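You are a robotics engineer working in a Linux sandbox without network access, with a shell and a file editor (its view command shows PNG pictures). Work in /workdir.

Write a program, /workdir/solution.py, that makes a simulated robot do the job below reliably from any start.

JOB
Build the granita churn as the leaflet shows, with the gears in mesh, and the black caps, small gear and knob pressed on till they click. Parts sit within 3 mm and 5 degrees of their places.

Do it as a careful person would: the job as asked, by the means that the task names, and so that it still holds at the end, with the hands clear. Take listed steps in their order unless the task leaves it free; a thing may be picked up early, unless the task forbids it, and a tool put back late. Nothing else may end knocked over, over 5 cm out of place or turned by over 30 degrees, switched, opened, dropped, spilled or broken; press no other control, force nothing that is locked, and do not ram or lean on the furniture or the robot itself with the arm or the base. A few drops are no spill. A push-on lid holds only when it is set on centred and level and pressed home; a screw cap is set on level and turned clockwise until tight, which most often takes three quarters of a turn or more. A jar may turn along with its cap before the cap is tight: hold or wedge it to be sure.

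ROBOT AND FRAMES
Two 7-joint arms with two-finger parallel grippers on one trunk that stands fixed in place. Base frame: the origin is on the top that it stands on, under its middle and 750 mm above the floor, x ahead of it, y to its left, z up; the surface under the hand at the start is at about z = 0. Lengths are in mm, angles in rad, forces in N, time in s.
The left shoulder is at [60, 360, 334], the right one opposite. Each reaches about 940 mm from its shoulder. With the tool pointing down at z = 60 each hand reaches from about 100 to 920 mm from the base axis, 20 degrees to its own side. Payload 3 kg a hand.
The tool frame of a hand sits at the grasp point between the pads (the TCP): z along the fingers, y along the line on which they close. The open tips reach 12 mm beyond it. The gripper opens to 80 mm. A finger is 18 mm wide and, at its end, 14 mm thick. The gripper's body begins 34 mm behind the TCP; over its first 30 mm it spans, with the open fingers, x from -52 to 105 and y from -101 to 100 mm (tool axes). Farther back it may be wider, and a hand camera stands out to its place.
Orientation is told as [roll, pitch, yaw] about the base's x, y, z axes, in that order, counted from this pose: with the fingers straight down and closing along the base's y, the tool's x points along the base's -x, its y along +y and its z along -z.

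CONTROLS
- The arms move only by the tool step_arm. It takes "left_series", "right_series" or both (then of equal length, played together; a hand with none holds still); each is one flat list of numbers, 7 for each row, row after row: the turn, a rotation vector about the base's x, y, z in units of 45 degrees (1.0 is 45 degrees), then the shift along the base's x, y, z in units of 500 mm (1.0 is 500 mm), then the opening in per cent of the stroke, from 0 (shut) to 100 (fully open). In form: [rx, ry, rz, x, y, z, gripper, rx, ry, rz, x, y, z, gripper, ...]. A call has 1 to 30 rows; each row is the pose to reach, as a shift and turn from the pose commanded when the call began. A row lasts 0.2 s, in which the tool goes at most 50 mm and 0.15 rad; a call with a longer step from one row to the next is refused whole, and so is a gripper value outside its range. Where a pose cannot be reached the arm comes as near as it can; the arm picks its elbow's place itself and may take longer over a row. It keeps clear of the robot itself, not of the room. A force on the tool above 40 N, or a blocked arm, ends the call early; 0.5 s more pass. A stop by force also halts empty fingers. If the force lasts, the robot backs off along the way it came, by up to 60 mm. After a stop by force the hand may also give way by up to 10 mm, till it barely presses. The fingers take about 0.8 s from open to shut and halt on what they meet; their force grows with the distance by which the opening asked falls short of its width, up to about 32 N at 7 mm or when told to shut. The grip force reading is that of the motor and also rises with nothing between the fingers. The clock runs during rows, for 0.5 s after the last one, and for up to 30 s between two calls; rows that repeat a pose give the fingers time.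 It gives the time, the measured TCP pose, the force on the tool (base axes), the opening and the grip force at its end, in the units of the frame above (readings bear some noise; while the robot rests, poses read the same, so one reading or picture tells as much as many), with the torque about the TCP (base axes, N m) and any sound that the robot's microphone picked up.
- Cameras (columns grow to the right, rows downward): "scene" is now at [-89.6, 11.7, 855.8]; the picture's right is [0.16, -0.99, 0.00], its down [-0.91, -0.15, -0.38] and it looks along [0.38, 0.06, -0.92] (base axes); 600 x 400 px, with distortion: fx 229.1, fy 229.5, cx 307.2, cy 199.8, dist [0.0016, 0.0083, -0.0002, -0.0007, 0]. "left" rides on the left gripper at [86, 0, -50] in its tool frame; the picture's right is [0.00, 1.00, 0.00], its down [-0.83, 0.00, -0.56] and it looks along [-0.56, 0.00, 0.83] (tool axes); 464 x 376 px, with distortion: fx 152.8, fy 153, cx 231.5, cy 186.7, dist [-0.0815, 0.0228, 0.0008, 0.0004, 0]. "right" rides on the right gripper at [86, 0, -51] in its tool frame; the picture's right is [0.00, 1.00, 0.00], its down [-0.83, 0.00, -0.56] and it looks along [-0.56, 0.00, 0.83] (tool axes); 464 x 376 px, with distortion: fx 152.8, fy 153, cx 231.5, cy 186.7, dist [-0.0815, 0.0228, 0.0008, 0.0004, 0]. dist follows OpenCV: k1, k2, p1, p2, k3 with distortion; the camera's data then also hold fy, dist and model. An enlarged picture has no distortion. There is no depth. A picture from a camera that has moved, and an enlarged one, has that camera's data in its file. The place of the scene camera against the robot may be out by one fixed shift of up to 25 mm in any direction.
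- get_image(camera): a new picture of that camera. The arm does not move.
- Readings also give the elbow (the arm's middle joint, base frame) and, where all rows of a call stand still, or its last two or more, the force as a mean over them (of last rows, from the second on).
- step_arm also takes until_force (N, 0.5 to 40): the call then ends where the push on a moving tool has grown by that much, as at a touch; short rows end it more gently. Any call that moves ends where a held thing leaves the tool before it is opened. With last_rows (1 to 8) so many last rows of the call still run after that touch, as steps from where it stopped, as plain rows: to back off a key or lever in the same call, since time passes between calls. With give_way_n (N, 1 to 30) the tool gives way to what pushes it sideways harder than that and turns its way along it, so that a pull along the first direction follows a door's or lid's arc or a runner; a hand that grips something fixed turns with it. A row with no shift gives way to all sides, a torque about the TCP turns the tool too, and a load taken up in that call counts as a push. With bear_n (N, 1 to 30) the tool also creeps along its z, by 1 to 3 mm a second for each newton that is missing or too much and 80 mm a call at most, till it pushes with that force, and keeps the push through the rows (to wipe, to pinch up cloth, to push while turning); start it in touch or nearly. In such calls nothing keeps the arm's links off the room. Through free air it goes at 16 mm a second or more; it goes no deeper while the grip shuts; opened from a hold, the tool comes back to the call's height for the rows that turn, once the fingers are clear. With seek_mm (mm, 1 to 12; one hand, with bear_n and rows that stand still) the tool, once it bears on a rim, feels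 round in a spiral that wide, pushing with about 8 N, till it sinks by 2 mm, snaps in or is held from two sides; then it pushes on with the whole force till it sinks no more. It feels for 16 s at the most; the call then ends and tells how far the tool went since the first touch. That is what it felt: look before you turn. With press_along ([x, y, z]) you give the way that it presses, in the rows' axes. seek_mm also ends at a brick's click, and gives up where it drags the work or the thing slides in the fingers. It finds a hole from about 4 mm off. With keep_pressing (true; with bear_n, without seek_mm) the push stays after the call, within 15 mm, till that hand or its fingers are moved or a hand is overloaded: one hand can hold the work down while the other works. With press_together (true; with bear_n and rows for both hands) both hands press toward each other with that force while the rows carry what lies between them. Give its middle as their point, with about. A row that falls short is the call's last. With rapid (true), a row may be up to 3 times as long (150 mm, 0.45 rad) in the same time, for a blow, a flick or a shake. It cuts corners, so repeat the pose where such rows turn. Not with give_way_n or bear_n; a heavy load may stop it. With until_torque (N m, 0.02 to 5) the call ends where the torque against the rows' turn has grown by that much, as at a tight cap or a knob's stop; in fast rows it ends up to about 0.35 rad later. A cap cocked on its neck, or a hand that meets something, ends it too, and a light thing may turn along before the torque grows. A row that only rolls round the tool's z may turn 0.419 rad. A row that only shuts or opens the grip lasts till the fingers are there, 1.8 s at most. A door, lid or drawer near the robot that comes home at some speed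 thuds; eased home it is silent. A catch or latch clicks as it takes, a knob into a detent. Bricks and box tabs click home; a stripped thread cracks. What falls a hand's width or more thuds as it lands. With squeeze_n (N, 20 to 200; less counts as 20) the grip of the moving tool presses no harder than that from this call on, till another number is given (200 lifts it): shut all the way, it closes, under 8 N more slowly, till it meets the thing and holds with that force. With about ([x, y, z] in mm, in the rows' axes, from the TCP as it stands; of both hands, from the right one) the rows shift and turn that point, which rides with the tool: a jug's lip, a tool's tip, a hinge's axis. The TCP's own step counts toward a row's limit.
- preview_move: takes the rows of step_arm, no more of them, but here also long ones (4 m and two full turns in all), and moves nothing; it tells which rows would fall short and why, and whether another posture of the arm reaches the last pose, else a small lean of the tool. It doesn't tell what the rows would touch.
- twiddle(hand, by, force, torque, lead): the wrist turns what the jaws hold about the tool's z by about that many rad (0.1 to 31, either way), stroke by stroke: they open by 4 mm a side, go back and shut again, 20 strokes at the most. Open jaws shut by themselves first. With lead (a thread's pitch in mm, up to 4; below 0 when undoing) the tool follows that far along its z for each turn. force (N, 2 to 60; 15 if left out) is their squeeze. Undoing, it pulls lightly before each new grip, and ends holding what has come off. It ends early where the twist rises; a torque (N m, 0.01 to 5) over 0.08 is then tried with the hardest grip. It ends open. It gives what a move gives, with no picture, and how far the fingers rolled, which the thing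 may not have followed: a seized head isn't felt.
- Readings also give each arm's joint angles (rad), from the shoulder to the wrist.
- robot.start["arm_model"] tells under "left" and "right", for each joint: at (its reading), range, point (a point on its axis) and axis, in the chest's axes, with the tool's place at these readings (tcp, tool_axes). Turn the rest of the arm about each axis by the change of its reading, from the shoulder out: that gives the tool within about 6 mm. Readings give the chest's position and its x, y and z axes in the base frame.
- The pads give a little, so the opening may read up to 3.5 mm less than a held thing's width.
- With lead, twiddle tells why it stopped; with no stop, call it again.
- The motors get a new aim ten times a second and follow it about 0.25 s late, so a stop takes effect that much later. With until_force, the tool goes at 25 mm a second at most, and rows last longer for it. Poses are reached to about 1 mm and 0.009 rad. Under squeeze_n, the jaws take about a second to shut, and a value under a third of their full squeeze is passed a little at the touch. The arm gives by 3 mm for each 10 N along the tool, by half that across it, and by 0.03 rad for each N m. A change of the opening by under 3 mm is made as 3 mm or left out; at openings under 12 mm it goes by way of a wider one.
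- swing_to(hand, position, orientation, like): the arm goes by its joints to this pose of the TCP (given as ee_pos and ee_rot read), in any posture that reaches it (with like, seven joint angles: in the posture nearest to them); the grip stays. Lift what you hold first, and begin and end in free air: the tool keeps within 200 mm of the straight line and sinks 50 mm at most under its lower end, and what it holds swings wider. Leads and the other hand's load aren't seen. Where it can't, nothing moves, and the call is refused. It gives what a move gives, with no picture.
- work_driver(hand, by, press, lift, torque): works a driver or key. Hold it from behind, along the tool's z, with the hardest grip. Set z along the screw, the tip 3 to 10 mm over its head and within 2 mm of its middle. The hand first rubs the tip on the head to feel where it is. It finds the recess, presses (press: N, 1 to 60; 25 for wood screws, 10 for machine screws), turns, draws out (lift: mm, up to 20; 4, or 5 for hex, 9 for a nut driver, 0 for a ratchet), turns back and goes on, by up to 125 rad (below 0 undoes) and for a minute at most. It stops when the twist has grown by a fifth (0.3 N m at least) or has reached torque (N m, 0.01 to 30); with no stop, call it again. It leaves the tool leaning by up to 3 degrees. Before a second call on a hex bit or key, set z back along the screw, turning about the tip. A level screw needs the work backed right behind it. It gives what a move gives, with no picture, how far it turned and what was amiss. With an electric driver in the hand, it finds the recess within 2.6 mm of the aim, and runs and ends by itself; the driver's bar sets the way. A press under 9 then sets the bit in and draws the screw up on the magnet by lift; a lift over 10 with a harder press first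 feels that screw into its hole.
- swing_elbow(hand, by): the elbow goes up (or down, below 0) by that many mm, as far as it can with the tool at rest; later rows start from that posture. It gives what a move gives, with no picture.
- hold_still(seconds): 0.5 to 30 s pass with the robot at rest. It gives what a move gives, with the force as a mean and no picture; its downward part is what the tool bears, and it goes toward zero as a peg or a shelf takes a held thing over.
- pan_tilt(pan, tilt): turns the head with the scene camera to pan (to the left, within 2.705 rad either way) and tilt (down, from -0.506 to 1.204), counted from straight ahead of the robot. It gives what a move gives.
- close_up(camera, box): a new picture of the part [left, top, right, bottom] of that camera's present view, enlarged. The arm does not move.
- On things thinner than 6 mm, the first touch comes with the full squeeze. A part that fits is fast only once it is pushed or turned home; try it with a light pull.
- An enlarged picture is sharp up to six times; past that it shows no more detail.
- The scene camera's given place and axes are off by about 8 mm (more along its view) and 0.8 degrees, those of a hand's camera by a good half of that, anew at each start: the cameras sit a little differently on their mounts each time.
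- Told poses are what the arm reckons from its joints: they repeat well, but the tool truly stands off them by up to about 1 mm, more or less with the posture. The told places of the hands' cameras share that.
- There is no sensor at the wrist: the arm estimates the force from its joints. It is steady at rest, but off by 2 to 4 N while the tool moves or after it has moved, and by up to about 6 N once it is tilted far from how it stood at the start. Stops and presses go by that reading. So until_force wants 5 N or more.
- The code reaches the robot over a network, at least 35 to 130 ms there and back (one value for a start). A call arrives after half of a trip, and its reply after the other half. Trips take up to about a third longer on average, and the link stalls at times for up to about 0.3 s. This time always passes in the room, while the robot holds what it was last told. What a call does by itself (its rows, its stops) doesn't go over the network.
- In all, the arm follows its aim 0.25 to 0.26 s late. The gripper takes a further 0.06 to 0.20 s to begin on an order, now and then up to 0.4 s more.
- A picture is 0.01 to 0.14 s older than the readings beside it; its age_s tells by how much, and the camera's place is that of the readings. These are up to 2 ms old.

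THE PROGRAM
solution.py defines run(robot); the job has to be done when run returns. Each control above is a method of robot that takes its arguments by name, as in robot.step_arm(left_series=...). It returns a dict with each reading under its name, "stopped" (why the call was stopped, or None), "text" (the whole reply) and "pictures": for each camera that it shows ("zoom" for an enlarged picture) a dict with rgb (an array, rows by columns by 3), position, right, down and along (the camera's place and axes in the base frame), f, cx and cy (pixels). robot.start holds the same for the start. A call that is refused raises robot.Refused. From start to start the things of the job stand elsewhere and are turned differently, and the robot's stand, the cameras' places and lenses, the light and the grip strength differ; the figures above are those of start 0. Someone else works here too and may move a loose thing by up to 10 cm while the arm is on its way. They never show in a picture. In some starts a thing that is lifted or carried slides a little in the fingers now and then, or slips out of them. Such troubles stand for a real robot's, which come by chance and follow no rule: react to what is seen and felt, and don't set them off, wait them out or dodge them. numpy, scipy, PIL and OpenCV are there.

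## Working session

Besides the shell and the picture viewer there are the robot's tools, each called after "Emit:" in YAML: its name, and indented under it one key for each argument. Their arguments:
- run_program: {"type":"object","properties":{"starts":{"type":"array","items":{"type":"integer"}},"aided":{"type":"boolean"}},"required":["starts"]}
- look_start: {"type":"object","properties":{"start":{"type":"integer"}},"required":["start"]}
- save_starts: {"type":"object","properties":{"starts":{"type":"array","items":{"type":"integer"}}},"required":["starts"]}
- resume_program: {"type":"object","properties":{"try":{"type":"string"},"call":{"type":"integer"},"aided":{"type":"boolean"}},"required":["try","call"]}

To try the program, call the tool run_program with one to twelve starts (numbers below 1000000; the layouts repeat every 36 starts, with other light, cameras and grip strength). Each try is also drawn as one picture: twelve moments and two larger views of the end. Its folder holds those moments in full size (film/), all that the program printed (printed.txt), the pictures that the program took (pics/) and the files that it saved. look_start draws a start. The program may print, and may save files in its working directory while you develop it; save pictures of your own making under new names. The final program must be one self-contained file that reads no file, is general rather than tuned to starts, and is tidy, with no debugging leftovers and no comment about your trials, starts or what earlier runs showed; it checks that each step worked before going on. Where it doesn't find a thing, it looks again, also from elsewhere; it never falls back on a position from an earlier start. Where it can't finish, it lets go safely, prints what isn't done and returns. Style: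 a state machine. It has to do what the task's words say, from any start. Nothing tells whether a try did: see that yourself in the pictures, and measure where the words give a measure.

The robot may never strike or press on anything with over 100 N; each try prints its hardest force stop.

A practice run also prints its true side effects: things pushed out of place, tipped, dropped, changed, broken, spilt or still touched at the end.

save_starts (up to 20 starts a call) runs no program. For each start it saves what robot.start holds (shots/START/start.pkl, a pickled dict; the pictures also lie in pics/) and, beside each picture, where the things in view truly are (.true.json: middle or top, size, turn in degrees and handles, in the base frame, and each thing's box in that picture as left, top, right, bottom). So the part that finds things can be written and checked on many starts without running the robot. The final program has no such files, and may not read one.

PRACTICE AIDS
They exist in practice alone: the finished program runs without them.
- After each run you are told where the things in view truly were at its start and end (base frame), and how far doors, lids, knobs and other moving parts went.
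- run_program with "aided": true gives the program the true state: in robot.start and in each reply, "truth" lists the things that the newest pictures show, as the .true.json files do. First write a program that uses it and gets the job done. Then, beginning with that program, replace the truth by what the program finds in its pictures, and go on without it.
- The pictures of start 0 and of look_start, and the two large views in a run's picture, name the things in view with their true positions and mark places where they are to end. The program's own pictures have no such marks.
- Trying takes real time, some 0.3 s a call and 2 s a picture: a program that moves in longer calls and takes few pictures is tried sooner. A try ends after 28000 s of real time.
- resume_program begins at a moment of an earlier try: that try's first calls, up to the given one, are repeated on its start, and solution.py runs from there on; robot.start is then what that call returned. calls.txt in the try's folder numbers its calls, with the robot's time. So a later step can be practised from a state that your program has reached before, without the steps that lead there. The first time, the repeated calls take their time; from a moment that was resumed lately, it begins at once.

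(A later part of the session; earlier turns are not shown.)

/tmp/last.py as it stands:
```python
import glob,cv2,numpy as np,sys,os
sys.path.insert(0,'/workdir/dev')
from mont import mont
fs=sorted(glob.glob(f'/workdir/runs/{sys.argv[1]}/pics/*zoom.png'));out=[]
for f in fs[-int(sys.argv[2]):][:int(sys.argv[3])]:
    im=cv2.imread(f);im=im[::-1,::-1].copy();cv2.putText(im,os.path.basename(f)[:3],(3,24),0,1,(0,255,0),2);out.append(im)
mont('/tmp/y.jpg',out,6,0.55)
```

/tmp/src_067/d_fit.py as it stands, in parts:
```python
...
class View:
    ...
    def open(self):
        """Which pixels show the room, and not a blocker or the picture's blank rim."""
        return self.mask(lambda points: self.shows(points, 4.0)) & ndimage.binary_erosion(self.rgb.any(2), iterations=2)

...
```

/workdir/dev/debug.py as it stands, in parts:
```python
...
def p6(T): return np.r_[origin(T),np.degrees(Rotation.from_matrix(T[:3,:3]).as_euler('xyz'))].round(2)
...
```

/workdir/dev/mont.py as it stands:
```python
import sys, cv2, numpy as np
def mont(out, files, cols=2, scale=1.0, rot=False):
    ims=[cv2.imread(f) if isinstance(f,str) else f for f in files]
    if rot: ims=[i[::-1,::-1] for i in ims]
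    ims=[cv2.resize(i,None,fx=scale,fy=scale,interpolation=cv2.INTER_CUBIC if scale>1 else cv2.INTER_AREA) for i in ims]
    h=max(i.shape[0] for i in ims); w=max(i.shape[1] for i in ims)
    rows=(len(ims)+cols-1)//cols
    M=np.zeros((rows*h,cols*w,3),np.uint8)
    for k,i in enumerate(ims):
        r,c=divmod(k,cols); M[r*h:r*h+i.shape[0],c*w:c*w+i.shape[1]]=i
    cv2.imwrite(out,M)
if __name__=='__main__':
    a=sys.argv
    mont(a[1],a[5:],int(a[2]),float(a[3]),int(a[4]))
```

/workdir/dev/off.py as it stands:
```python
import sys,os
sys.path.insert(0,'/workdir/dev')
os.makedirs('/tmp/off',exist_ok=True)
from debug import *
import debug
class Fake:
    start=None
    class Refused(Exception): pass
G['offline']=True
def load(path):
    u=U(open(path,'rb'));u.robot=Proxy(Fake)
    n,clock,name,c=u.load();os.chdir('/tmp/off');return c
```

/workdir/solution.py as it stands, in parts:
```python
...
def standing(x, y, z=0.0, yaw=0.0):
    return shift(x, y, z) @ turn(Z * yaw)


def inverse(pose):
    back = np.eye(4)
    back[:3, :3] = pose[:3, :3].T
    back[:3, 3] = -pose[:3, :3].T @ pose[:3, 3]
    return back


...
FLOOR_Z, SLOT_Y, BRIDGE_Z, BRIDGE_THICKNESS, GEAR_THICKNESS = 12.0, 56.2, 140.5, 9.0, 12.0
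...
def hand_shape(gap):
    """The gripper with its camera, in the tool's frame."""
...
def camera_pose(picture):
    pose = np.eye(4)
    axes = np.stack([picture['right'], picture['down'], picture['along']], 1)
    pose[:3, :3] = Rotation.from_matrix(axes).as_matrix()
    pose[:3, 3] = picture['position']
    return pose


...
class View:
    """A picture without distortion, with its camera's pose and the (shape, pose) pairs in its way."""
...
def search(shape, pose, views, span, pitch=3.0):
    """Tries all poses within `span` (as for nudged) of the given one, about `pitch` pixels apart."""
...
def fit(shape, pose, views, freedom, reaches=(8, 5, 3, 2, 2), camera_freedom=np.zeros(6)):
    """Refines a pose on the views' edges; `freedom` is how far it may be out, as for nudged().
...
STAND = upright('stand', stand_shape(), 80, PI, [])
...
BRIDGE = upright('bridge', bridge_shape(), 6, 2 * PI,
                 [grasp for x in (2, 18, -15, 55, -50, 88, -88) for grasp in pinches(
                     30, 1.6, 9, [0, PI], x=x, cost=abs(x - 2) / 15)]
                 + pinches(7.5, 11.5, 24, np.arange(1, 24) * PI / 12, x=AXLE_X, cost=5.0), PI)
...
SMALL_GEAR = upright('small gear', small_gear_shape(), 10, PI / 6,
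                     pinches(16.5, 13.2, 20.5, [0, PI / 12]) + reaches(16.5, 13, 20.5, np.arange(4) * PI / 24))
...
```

```bash
cd /workdir && python3 - <<'EOF'
import json,glob,re,numpy as np,collections
t=json.load(open('shots/376/pics/000_scene.true.json'))
t=t if isinstance(t,list) else t.get('things',t)
print([x for x in t if 'stand' in x['name']])
out=collections.defaultdict(list)
for f in sorted(glob.glob('runs/0[3-6]*/printed.txt')): pass
print(glob.glob('runs/064*/*')[:12])
EOF
grep -h "local" runs/06[0-4]*/log.txt | grep -i "small gear\|knob" | head -8 | cut -c1-220; sed -n '/def stand_shape/,/^def pack_shape/p' src/c_parts.py; sed -n '/def paddle_shape/,/^def bridge_shape/p' src/c_parts.py
```

```text
[{'name': 'churn stand', 'centre': [429.0, -10.0, 82.0], 'size': [192.0, 149.0, 163.0], 'yaw': 88.0, 'tilt': 0, 'foot_top_z': [0.0, 163.0], 'box': [264, 153, 323, 205]}]
['runs/064_start402/log.txt', 'runs/064_start402/film', 'runs/064_start402/calls.txt', 'runs/064_start402/views.pkl', 'runs/064_start402/solution.py', 'runs/064_start402/ck', 'runs/064_start402/printed.txt', 'runs/064_start402/cloud.png', 'runs/064_start402/pics', 'runs/064_start402/dbg', 'runs/064_start402/film.png', 'runs/064_start359/log.txt']
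1645.3      local small gear [ -0.83   0.2  151.38   0.     0.   -30.02] merit 1 mine [370.1  21.6 161.7] true [370.0, 21.0, 162.0] yaw 32.0 tilt 0 z [151.0, 173.0]
1853.8      local knob [ 35.14 -16.07 163.7    0.     0.   -45.  ] merit 1 mine [353.6 -14.5 179.4] true [354.0, -15.0, 180.0] yaw -91.0 tilt 0 z [163.0, 196.0]
1380.2      local small gear [  0.6   -0.82 151.79   0.     0.   -29.14] merit 1 mine [394.9  19.3 161.9] true [395.0, 19.0, 162.0] yaw -83.0 tilt 1 z [151.0, 174.0]
1233.7      local small gear [ -1.3   -1.64 152.67   0.     0.    29.86] merit 1 mine [332.1 -18.2 163.6] true [332.0, -19.0, 162.0] yaw 163.0 tilt 0 z [151.0, 173.0]
1517.8      local knob [ 37.44 -16.6  165.12   0.     0.    30.  ] merit 1 mine [229.4 -31.8 181.6] true [229.0, -33.0, 180.0] yaw 76.0 tilt 0 z [163.0, 196.0]
1158.5      local small gear [ -1.59   0.68 152.34   0.     0.   -34.27] merit 1 mine [393.2  17.7 162.5] true [393.0, 18.0, 162.0] yaw 147.0 tilt 0 z [151.0, 173.0]
1389.0      local knob [  36.89  -14.86  163.46    0.      0.   -120.  ] merit 1 mine [377.  -20.5 179. ] true [377.0, -20.0, 180.0] yaw 13.0 tilt 0 z [163.0, 196.0]
 814.1      local small gear [ -1.17   0.26 152.57   0.     0.    63.53] merit 1 mine [ 370.3 -378.1  163. ] true [371.0, -379.0, 162.0] yaw 92.0 tilt 0 z [151.0, 173.0]
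def stand_shape():
    """The posts lie along x; the yellow badge faces -y."""
    shape = Shape(TEAL)
    for pose in QUARTERS:
        for rim in ([(74, -68, 85), (74, 68, 85)], [(66.9, -67, 85), (66.9, 67, 85)]):
            shape.path(carry(pose, rim))
        shape.rod(*carry(pose, [(70, 70, 2), (70, 70, 83)]), 4.0)
        shape.block((66.9, -72, 0), (74, 72, 85), pose)
    shape.block((-67, -67, 0), (67, 67, FLOOR_Z))
    for side in (1, -1):
        shape.rounded_block((side * 72, -11.7, 46), (side * 95.3, 11.7, 83.4), 2.0)
    shape.bare()
    for pose in QUARTERS:
        shape.block((34, 34, 0), (66.9, 66.9, 84), pose)
    for side in (1, -1):
        shape.turned([(6.5, 84), (6.5, BRIDGE_Z), (4, BRIDGE_Z), (4, 161), (2.8, 163)], side * POST_X, plain=(0, 3))
    return shape


def pack_shape():
def paddle_shape():
    shape = Shape(GREY)
    shape.turned([(5, 77.7), (5, 134.6), (4, 134.6), (4, 147.2), (2.8, 149)], plain=(0, 3))
    shape.cone(0, 0, 5, 0, 5, 77.7)
    for pose in QUARTERS:
        shape.block((0, -1.5, 0), (37.3, 1.5, 77.7), pose)
        for y in (1.5, -1.5):
            shape.path(carry(pose, [(6, y, 77.7), (37.3, y, 77.7), (37.3, y, 4)]))
            shape.path(carry(pose, [(6, y, 0), (34, y, 0)]))
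    return shape


def lid_shape():
    shape = Shape(WHITE)
    shape.turned([(44, 7), (44, 10.3), (14, 10.3), (14, 27)])
    shape.ring((0, 0, 27), 5.6)
    shape.ring((0, 0, 0), 37)
    shape.cone(0, 0, 37, 0, 39.3, 7)
    return shape


def bridge_shape():
```

```bash
cd /workdir/dev && python3 replay.py 068_start376 | tail -n 1 | cut -c1-200 && cat > t376.py <<'EOF'
import json
from off import *
c=load('/workdir/dev/hard/r376.pkl')
files=sorted(glob.glob('/workdir/runs/068_start376/pics/*.json'))[-4:]
def view(f,h):
    p=json.load(open(f));p['rgb']=cv2.imread(f[:-4]+'png')[:,:,::-1];told=camera_pose(p);tool=told@inverse(h.mount)
    return View(p,told@h.correction,[(hand_shape(80),tool)],h.wood)
for h in c.hands:
    vs=[view(f,h) for f in files];wide=vs[::2]
    st,s=fit(STAND.shape,c.stand.pose,wide,(3,3,.3,0,0,.025));print(h.name,'stand',p6(st),round(s,2))
    for kind,z,tw in((BRIDGE,BRIDGE_Z,.02),(SMALL_GEAR,150.8,.27)):
        p=search(kind.shape,st@standing(0,0,z,0),wide,(4,4,0,0,0,tw));p,s=fit(kind.shape,p,wide,(2,2,1,0,0,.05));print('  ',kind.name,p6(inverse(st)@p),round(s,2))
EOF
python3 t376.py; cmp /workdir/solution.py /tmp/sol_067.py && echo unchanged
```

```text
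[('stand', [429.0, -10.0, 87.0]), ('chiller pack', [180.0, 195.0, 76.0]), ('chiller pack', [306.0, 358.0, 174.0]), ('chiller pack', [212.0, 330.0, 37.0]), ('chiller pack', [261.0, 55.0, -2.0]), ('can'
right stand [428.8   -9.73   0.04   0.     0.    87.17] 0.57
   bridge [ -0.68   1.19 140.09   0.     0.     0.2 ] 0.57
   small gear [ -0.26   1.92 151.02   0.     0.    -4.76] 0.71
left stand [429.66 -10.06   0.09   0.     0.    87.19] 0.26
   bridge [  3.35  -3.79 140.38   0.     0.     0.61] 0.44
   small gear [  3.75  -3.34 150.78   0.     0.     5.02] 0.52
unchanged
```

Emit:
run_program:
  starts: [378,379,380,382,383,384,398]

```text
start 378: the program ran to its end; ended at 698 s after 597 calls; force stops 0; side effects: none; picture: runs/070_start378/film.png
truly, at the start (base frame, mm): churn stand middle [417.0, -102.0, 82.0], turned -81.0 degrees; chiller pack middle [316.0, 177.0, 47.0], turned 13.0 degrees; chiller pack middle [269.0, 237.0, 47.0], turned -22.0 degrees; chiller pack middle [379.0, 249.0, 47.0], turned -67.0 degrees; chiller pack middle [117.0, 80.0, 47.0], turned -179.0 degrees; freezing can middle [459.0, 121.0, 53.0], turned 111.0 degrees; churn paddle middle [273.0, -465.0, 75.0], turned -74.0 degrees; can lid middle [302.0, 84.0, 14.0], turned -118.0 degrees; gear bridge middle [135.0, -99.0, 13.0], turned 171.0 degrees; large gear middle [179.0, -190.0, 13.0], turned 10.0 degrees; locking cap middle [213.0, -274.0, 9.0], turned 90.0 degrees; locking cap middle [408.0, -245.0, 9.0], turned -130.0 degrees; small gear middle [198.0, 15.0, 11.0], turned -12.0 degrees; crank knob middle [211.0, -341.0, 9.0], turned -116.0 degrees; leaflet middle [632.0, -80.0, 133.0], turned -90.0 degrees; granita pot middle [280.0, -665.0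, 28.0], turned -90.0 degrees
truly, at the end (base frame, mm): churn stand middle [417.0, -102.0, 82.0], turned -81.0 degrees; chiller pack middle [427.0, -157.0, 59.0], turned 9.0 degrees; chiller pack middle [473.0, -94.0, 59.0], turned 99.0 degrees; chiller pack middle [363.0, -112.0, 59.0], turned -80.0 degrees; chiller pack middle [407.0, -46.0, 59.0], turned -171.0 degrees; freezing can middle [418.0, -102.0, 65.0], turned 90.0 degrees; can lid middle [418.0, -103.0, 124.0], turned -124.0 degrees; gear bridge middle [417.0, -103.0, 153.0], turned -81.0 degrees; large gear middle [423.0, -139.0, 164.0], turned -82.0 degrees; locking cap middle [431.0, -186.0, 159.0], turned 113.0 degrees; locking cap middle [404.0, -18.0, 159.0], turned -137.0 degrees; small gear middle [418.0, -103.0, 162.0], turned 11.0 degrees; crank knob middle [408.0, -142.0, 180.0], turned -84.0 degrees
approach: the left arm cannot reach down as planned
The churn is built.

start 379: the program ran to its end; ended at 992 s after 722 calls; force stops 0; side effects: none; picture: runs/070_start379/film.png
truly, at the start (base frame, mm): churn stand middle [395.0, 12.0, 82.0], turned -90.0 degrees; chiller pack middle [433.0, 203.0, 47.0], turned -2.0 degrees; chiller pack middle [207.0, 303.0, 47.0], turned 100.0 degrees; chiller pack middle [140.0, 170.0, 47.0], turned -72.0 degrees; chiller pack middle [499.0, 294.0, 47.0], turned -179.0 degrees; freezing can middle [315.0, 246.0, 53.0], turned 90.0 degrees; churn paddle middle [414.0, -140.0, 75.0], turned 86.0 degrees; can lid middle [128.0, 53.0, 14.0], turned 103.0 degrees; gear bridge middle [272.0, 37.0, 13.0], turned 92.0 degrees; large gear middle [497.0, -249.0, 13.0], turned -111.0 degrees; locking cap middle [305.0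, -293.0, 9.0], turned 105.0 degrees; locking cap middle [235.0, -147.0, 9.0], turned -162.0 degrees; small gear middle [505.0, -24.0, 11.0], turned -100.0 degrees; crank knob middle [149.0, -128.0, 9.0], turned -53.0 degrees; leaflet middle [632.0, 20.0, 133.0], turned -90.0 degrees; press spindle middle [425.0, 435.0, 31.0], turned -90.0 degrees
truly, at the end (base frame, mm): churn stand middle [294.0, 13.0, 82.0], turned -90.0 degrees; chiller pack middle [296.0, -43.0, 59.0], turned 0.0 degrees; chiller pack middle [296.0, 70.0, 59.0], turned -180.0 degrees; chiller pack middle [352.0, 13.0, 59.0], turned -90.0 degrees; chiller pack middle [240.0, 13.0, 59.0], turned 90.0 degrees; freezing can middle [297.0, 13.0, 65.0], turned 60.0 degrees; churn paddle middle [295.0, 13.0, 91.0], turned -180.0 degrees; can lid middle [296.0, 13.0, 124.0], turned 104.0 degrees; gear bridge middle [296.0, 13.0, 153.0], turned -90.0 degrees; large gear middle [296.0, -24.0, 164.0], turned -86.0 degrees; locking cap middle [294.0, 98.0, 159.0], turned 120.0 degrees; locking cap middle [295.0, -72.0, 159.0], turned 47.0 degrees; small gear middle [295.0, 13.0, 162.0], turned 179.0 degrees; crank knob middle [281.0, -25.0, 180.0], turned 29.0 degrees
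The churn is built.

start 380: the program ran to its end; ended at 914 s after 699 calls; force stops 0; side effects: none; picture: runs/070_start380/film.png
truly, at the start (base frame, mm): churn stand middle [392.0, 24.0, 82.0], turned 171.0 degrees; chiller pack middle [412.0, 347.0, 47.0], turned 124.0 degrees; chiller pack middle [244.0, 217.0, 47.0], turned -46.0 degrees; chiller pack middle [298.0, 336.0, 47.0], turned 67.0 degrees; chiller pack middle [229.0, 336.0, 47.0], turned 57.0 degrees; freezing can middle [368.0, 222.0, 53.0], turned -143.0 degrees; churn paddle middle [388.0, -192.0, 75.0], turned 156.0 degrees; can lid middle [110.0, -20.0, 14.0], turned 169.0 degrees; gear bridge middle [248.0, 43.0, 13.0], turned -90.0 degrees; large gear middle [335.0, -322.0, 13.0], turned -80.0 degrees; locking cap middle [446.0, -276.0, 9.0], turned 80.0 degrees; locking cap middle [86.0, -106.0, 9.0], turned -141.0 degrees; small gear middle [283.0, -230.0, 11.0], turned -6.0 degrees; crank knob middle [402.0, -99.0, 9.0], turned 35.0 degrees; leaflet middle [623.0, 65.0, 133.0], turned -93.0 degrees
truly, at the end (base frame, mm): churn stand middle [392.0, 24.0, 82.0], turned 171.0 degrees; chiller pack middle [400.0, 80.0, 59.0], turned -9.0 degrees; chiller pack middle [383.0, -32.0, 59.0], turned -9.0 degrees; chiller pack middle [336.0, 33.0, 59.0], turned 81.0 degrees; chiller pack middle [447.0, 15.0, 59.0], turned 80.0 degrees; freezing can middle [391.0, 24.0, 65.0], turned -91.0 degrees; churn paddle middle [391.0, 24.0, 91.0], turned -9.0 degrees; can lid middle [392.0, 24.0, 124.0], turned 100.0 degrees; gear bridge middle [392.0, 24.0, 153.0], turned 171.0 degrees; large gear middle [356.0, 30.0, 164.0], turned 169.0 degrees; locking cap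 middle [308.0, 37.0, 159.0], turned -94.0 degrees; locking cap middle [475.0, 10.0, 159.0], turned 26.0 degrees; small gear middle [391.0, 24.0, 162.0], turned -69.0 degrees; crank knob middle [359.0, 45.0, 180.0], turned -64.0 degrees
grasp: the cap is not where it was
The churn is built.

start 382: the program ran to its end; ended at 829 s after 623 calls; force stops 0; side effects: none; picture: runs/070_start382/film.png
truly, at the start (base frame, mm): churn stand middle [389.0, 13.0, 82.0], turned 13.0 degrees; chiller pack middle [466.0, 162.0, 47.0], turned 179.0 degrees; chiller pack middle [270.0, 346.0, 47.0], turned 49.0 degrees; chiller pack middle [414.0, 241.0, 47.0], turned -105.0 degrees; chiller pack middle [301.0, 190.0, 47.0], turned 43.0 degrees; freezing can middle [131.0, 16.0, 53.0], turned 160.0 degrees; churn paddle middle [428.0, -170.0, 75.0], turned 179.0 degrees; can lid middle [100.0, 175.0, 14.0], turned 109.0 degrees; gear bridge middle [234.0, 30.0, 13.0], turned -97.0 degrees; large gear middle [309.0, -293.0, 13.0], turned -106.0 degrees; locking cap middle [348.0, -188.0, 9.0], turned 163.0 degrees; locking cap middle [179.0, -193.0, 9.0], turned 43.0 degrees; small gear middle [261.0, -211.0, 11.0], turned -165.0 degrees; crank knob middle [456.0, -332.0, 9.0], turned 132.0 degrees; leaflet middle [623.0, 39.0, 133.0], turned -89.0 degrees; granita pot middle [280.0, -565.0, 28.0], turned -90.0 degrees
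truly, at the end (base frame, mm): churn stand middle [389.0, 13.0, 82.0], turned 13.0 degrees; chiller pack middle [400.0, -41.0, 59.0], turned 13.0 degrees; chiller pack middle [334.0, 1.0, 59.0], turned 103.0 degrees; chiller pack middle [444.0, 26.0, 59.0], turned 103.0 degrees; chiller pack middle [377.0, 69.0, 59.0], turned 13.0 degrees; freezing can middle [389.0, 12.0, 65.0], turned 129.0 degrees; churn paddle middle [389.0, 14.0, 91.0], turned 103.0 degrees; can lid middle [389.0, 13.0, 124.0], turned -118.0 degrees; gear bridge middle [388.0, 13.0, 153.0], turned 13.0 degrees; large gear middle [424.0, 21.0, 164.0], turned 12.0 degrees; locking cap middle [472.0, 32.0, 159.0], turned -36.0 degrees; locking cap middle [306.0, -6.0, 159.0], turned 145.0 degrees; small gear middle [389.0, 14.0, 162.0], turned 43.0 degrees; crank knob middle [427.0, 6.0, 180.0], turned 59.0 degrees
grasp: the bridge is not where it was
The churn is built.

start 383: the program ran to its end; ended at 828 s after 619 calls; force stops 0; side effects: none; picture: runs/070_start383/film.png
truly, at the start (base frame, mm): churn stand middle [383.0, -69.0, 82.0], turned -92.0 degrees; chiller pack middle [294.0, 271.0, 47.0], turned -109.0 degrees; chiller pack middle [498.0, 48.0, 47.0], turned -108.0 degrees; chiller pack middle [317.0, 159.0, 47.0], turned -104.0 degrees; chiller pack middle [442.0, 266.0, 47.0], turned -166.0 degrees; freezing can middle [415.0, 90.0, 53.0], turned -90.0 degrees; churn paddle middle [415.0, -252.0, 75.0], turned -97.0 degrees; can lid middle [148.0, 186.0, 14.0], turned -50.0 degrees; gear bridge middle [190.0, -63.0, 13.0], turned -66.0 degrees; large gear middle [272.0, -305.0, 13.0], turned -111.0 degrees; locking cap middle [424.0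, -457.0, 9.0], turned -113.0 degrees; locking cap middle [276.0, -235.0, 9.0], turned 42.0 degrees; small gear middle [285.0, -396.0, 11.0], turned -59.0 degrees; crank knob middle [327.0, -448.0, 9.0], turned -3.0 degrees; leaflet middle [632.0, -80.0, 133.0], turned -90.0 degrees; granita pot middle [280.0, -665.0, 28.0], turned -90.0 degrees
truly, at the end (base frame, mm): churn stand middle [383.0, -69.0, 82.0], turned -92.0 degrees; chiller pack middle [441.0, -70.0, 59.0], turned -92.0 degrees; chiller pack middle [386.0, -13.0, 59.0], turned -1.0 degrees; chiller pack middle [329.0, -67.0, 59.0], turned 88.0 degrees; chiller pack middle [383.0, -125.0, 59.0], turned 178.0 degrees; freezing can middle [385.0, -70.0, 65.0], turned 104.0 degrees; churn paddle middle [385.0, -68.0, 91.0], turned 178.0 degrees; can lid middle [385.0, -68.0, 124.0], turned 43.0 degrees; gear bridge middle [385.0, -69.0, 153.0], turned -92.0 degrees; large gear middle [384.0, -106.0, 164.0], turned -93.0 degrees; locking cap middle [386.0, 16.0, 159.0], turned -39.0 degrees; locking cap middle [381.0, -154.0, 159.0], turned -64.0 degrees; small gear middle [385.0, -68.0, 162.0], turned -32.0 degrees; crank knob middle [369.0, -105.0, 180.0], turned 21.0 degrees
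The churn is built.

start 384: the program ran to its end; ended at 795 s after 619 calls; force stops 0; side effects: none; picture: runs/070_start384/film.png
truly, at the start (base frame, mm): churn stand middle [390.0, -150.0, 82.0], turned -91.0 degrees; chiller pack middle [175.0, 17.0, 47.0], turned -134.0 degrees; chiller pack middle [96.0, 83.0, 47.0], turned -90.0 degrees; chiller pack middle [490.0, 165.0, 47.0], turned -20.0 degrees; chiller pack middle [273.0, 155.0, 47.0], turned -139.0 degrees; freezing can middle [440.0, 14.0, 53.0], turned -96.0 degrees; churn paddle middle [438.0, -327.0, 75.0], turned 59.0 degrees; can lid middle [278.0, 32.0, 14.0], turned -66.0 degrees; gear bridge middle [261.0, -178.0, 13.0], turned 82.0 degrees; large gear middle [236.0, -347.0, 13.0], turned 30.0 degrees; locking cap middle [193.0, -274.0, 9.0], turned -40.0 degrees; locking cap middle [312.0, -383.0, 9.0], turned 146.0 degrees; small gear middle [165.0, -122.0, 11.0], turned 176.0 degrees; crank knob middle [416.0, -436.0, 9.0], turned -121.0 degrees; leaflet middle [632.0, -130.0, 133.0], turned -90.0 degrees; press spindle middle [425.0, 285.0, 31.0], turned -90.0 degrees
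truly, at the end (base frame, mm): churn stand middle [390.0, -150.0, 82.0], turned -91.0 degrees; chiller pack middle [448.0, -150.0, 59.0], turned 89.0 degrees; chiller pack middle [391.0, -93.0, 59.0], turned 179.0 degrees; chiller pack middle [335.0, -149.0, 59.0], turned 88.0 degrees; chiller pack middle [390.0, -205.0, 59.0], turned -1.0 degrees; freezing can middle [391.0, -150.0, 65.0], turned -159.0 degrees; churn paddle middle [390.0, -150.0, 91.0], turned 89.0 degrees; can lid middle [391.0, -150.0, 124.0], turned -122.0 degrees; gear bridge middle [390.0, -151.0, 153.0], turned -91.0 degrees; large gear middle [390.0, -188.0, 164.0], turned -85.0 degrees; locking cap middle [393.0, -65.0, 159.0], turned 75.0 degrees; locking cap middle [390.0, -235.0, 159.0], turned -127.0 degrees; small gear middle [390.0, -150.0, 162.0], turned -4.0 degrees; crank knob middle [374.0, -189.0, 180.0], turned 29.0 degrees
The churn is built.

start 398: the program ran to its end; ended at 894 s after 680 calls; force stops 0; side effects: none; picture: runs/070_start398/film.png
truly, at the start (base frame, mm): churn stand middle [355.0, -149.0, 82.0], turned -89.0 degrees; chiller pack middle [583.0, 131.0, 47.0], turned -162.0 degrees; chiller pack middle [252.0, 112.0, 47.0], turned -174.0 degrees; chiller pack middle [503.0, -194.0, 47.0], turned -83.0 degrees; chiller pack middle [491.0, -90.0, 47.0], turned -114.0 degrees; freezing can middle [366.0, 80.0, 53.0], turned 109.0 degrees; churn paddle middle [362.0, -325.0, 75.0], turned -174.0 degrees; can lid middle [151.0, 10.0, 14.0], turned 65.0 degrees; gear bridge middle [140.0, -188.0, 13.0], turned -116.0 degrees; large gear middle [380.0, -441.0, 13.0], turned -98.0 degrees; locking cap middle [244.0, -215.0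, 9.0], turned 105.0 degrees; locking cap middle [288.0, -333.0, 9.0], turned -85.0 degrees; small gear middle [260.0, -534.0, 11.0], turned -143.0 degrees; crank knob middle [271.0, -458.0, 9.0], turned -35.0 degrees; leaflet middle [632.0, -129.0, 133.0], turned -90.0 degrees; granita pot middle [280.0, -715.0, 28.0], turned -90.0 degrees
truly, at the end (base frame, mm): churn stand middle [355.0, -148.0, 82.0], turned -88.0 degrees; chiller pack middle [354.0, -93.0, 59.0], turned 2.0 degrees; chiller pack middle [357.0, -204.0, 59.0], turned -178.0 degrees; chiller pack middle [412.0, -147.0, 59.0], turned -88.0 degrees; chiller pack middle [300.0, -150.0, 59.0], turned 91.0 degrees; freezing can middle [356.0, -149.0, 65.0], turned -144.0 degrees; churn paddle middle [356.0, -150.0, 91.0], turned -89.0 degrees; can lid middle [356.0, -149.0, 124.0], turned -129.0 degrees; gear bridge middle [356.0, -149.0, 153.0], turned -88.0 degrees; large gear middle [356.0, -186.0, 164.0], turned -91.0 degrees; locking cap middle [354.0, -63.0, 159.0], turned -103.0 degrees; locking cap middle [358.0, -233.0, 159.0], turned 171.0 degrees; small gear middle [356.0, -150.0, 162.0], turned -88.0 degrees; crank knob middle [341.0, -186.0, 180.0], turned 26.0 degrees
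grasp: the small gear is not where it was
The churn is built.
```

View /workdir/runs/070_start379/film.png

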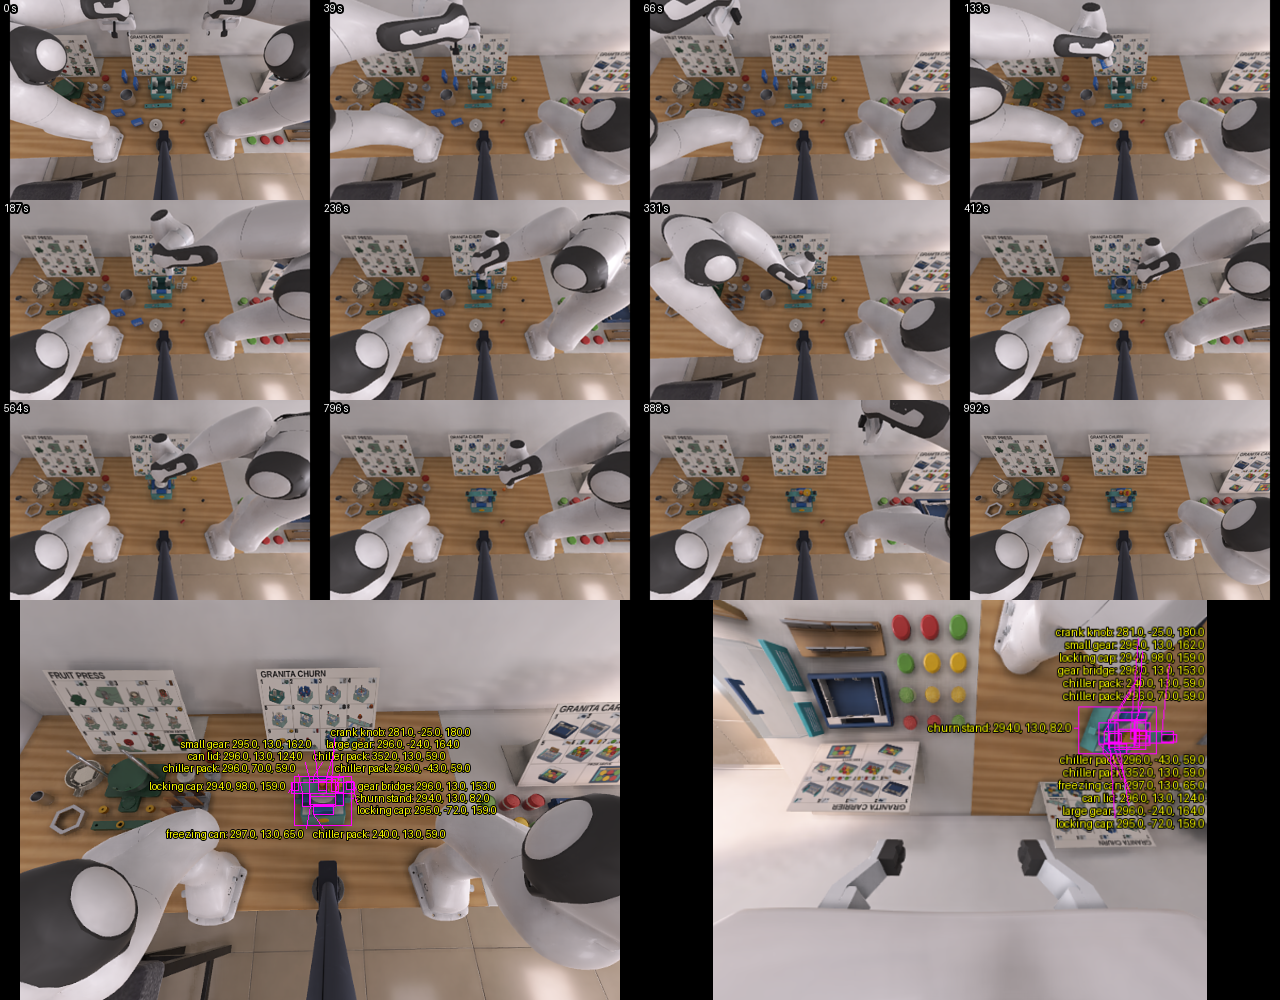

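```bash
cd /workdir && cmp solution.py /tmp/sol_067.py && cmp solution.py runs/070_start379/solution.py && echo "same as tested"; grep -n -i -E "open\(|pickle|imwrite|truth|debug|todo|trial|start [0-9]|earlier|sleep|/workdir" solution.py; grep -n "^import\|^from" solution.py; grep -n "print(" solution.py; sed -n 1,22p solution.py; python3 - <<'EOF'
import ast,re,collections
s=open('/workdir/solution.py').read();t=ast.parse(s)
words=collections.Counter(re.findall(r'\w+',s))
names=[n.name for n in ast.walk(t) if isinstance(n,(ast.FunctionDef,ast.ClassDef))]+[x.id for n in t.body if isinstance(n,ast.Assign) for x in ast.walk(n.targets[0]) if isinstance(x,ast.Name)]
print('unused:',[n for n in names if words[n]<2])
EOF
python3 /tmp/last.py 070_start379 110 42
```

```text
same as tested
522:    def open(self):
10:import collections
11:import contextlib
12:import functools
13:import itertools
15:import cv2
16:import numpy as np
17:from scipy import ndimage
18:from scipy.sparse.csgraph import dijkstra
19:from scipy.spatial import ConvexHull, cKDTree
20:from scipy.spatial.transform import Rotation
1833:                print(f'{state.__name__}: {trouble}')
2681:                print(f'give_up: {trouble}')
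2682:        print('Not done:', ', '.join(step.kind.name for step in STEPS[len(self.built):]) or 'parking the hands')
2696:        print('The churn is built.')
"""Builds the granita churn of the leaflet with a two-armed robot.

The program is a state machine (class Churn, at the end of the file). It rests on
  - shapes of the parts and of the hand, which serve both for seeing and for keeping clear,
  - an edge fitter that finds a shape's pose in calibrated pictures,
  - a survey that maps the bench and proposes where each part lies,
  - an arm model that chooses postures and ways between them.
Lengths are in mm, angles in rad; a pose is a 4 x 4 matrix.
"""
import collections
import contextlib
import functools
import itertools

import cv2
import numpy as np
from scipy import ndimage
from scipy.sparse.csgraph import dijkstra
from scipy.spatial import ConvexHull, cKDTree
from scipy.spatial.transform import Rotation

# ---------------------------------------------------------------- poses
unused: []
```

View /tmp/y.jpg

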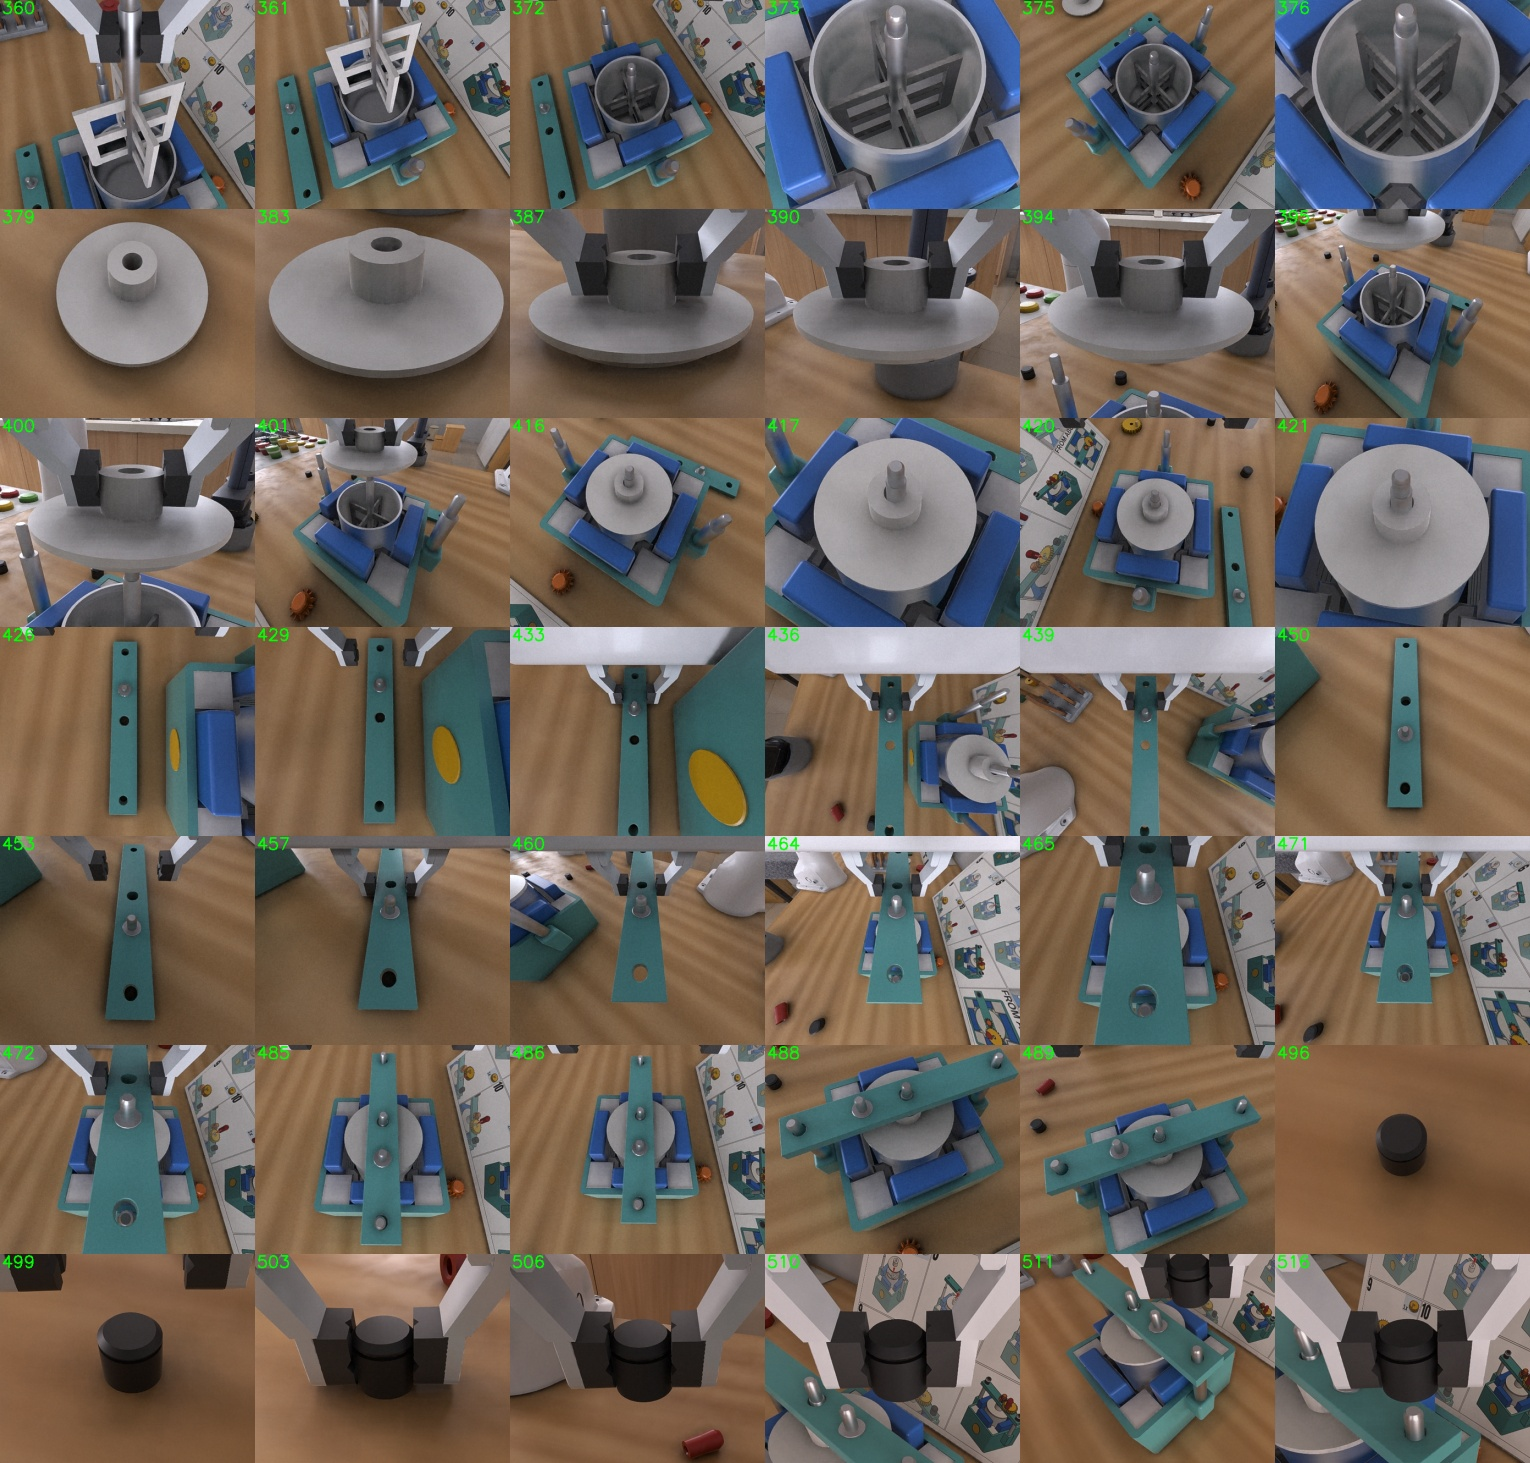

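```bash
cd /workdir && awk '$2>600 && $2<800' runs/070_start379/calls.txt | awk '{printf "%s:%s:%s ", $1,$2,substr($4,1,2)}' | cut -c1-1600; echo; cmp solution.py runs/070_start398/solution.py && echo final-ok
```

```text
455:601.5:st 456:601.6:cl 457:603.5:st 458:604.6:st 459:605.8:st 460:606.0:cl 461:607.2:st 462:608.7:st 463:608.8:cl 464:613.6:sw 465:615.4:sw 466:615.5:pr 467:615.6:cl 468:616.0:cl 469:617.1:st 470:618.0:st 471:618.8:st 472:619.6:st 473:619.7:cl 474:620.1:cl 475:621.0:st 476:621.8:st 477:624.0:st 478:624.9:st 479:626.8:st 480:627.9:st 481:628.9:st 482:629.9:st 483:631.2:st 484:632.2:sw 485:632.3:cl 486:632.5:cl 487:640.2:sw 488:640.3:cl 489:640.5:cl 490:648.0:sw 491:648.1:pr 492:648.2:cl 493:649.5:st 494:654.8:st 495:655.0:cl 496:656.8:st 497:657.9:st 498:658.9:st 499:659.0:cl 500:660.3:st 501:662.0:st 502:662.1:cl 503:664.4:sw 504:666.1:sw 505:666.3:pr 506:666.4:cl 507:666.8:cl 508:667.8:st 509:668.7:st 510:669.5:st 511:670.4:st 512:670.5:cl 513:670.9:cl 514:671.8:st 515:674.0:st 516:674.8:st 517:677.0:st 518:678.5:st 519:679.5:st 520:680.6:st 521:682.0:st 522:683.0:sw 523:683.1:cl 524:683.3:cl 525:685.7:sw 526:685.9:cl 527:686.0:cl 528:717.6:sw 529:717.8:pr 530:718.6:st 531:723.1:st 532:724.9:st 533:725.9:st 534:727.7:st 535:734.3:st 536:736.4:st 537:738.3:st 538:739.5:st 539:741.1:st 540:742.2:st 541:743.7:sw 542:743.8:cl 543:745.9:sw 544:746.0:cl 545:749.8:sw 546:749.9:cl 547:756.5:sw 548:758.2:sw 549:758.3:pr 550:758.5:cl 551:760.1:st 552:764.5:st 553:764.6:cl 554:766.6:st 555:767.6:st 556:768.8:st 557:768.9:cl 558:770.2:st 559:771.7:st 560:771.8:cl 561:774.5:sw 562:776.5:sw 563:776.6:pr 564:776.8:cl 565:778.2:st 566:780.1:st 567:782.1:st 568:783.3:st 569:784.6:st 570:786.0:st 571:789.3:sw 572:792.2:sw 573:794.8:sw 574:796.5:sw 575:796.6:pr 576:796.7:cl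 577:798.3:st 

final-ok
```

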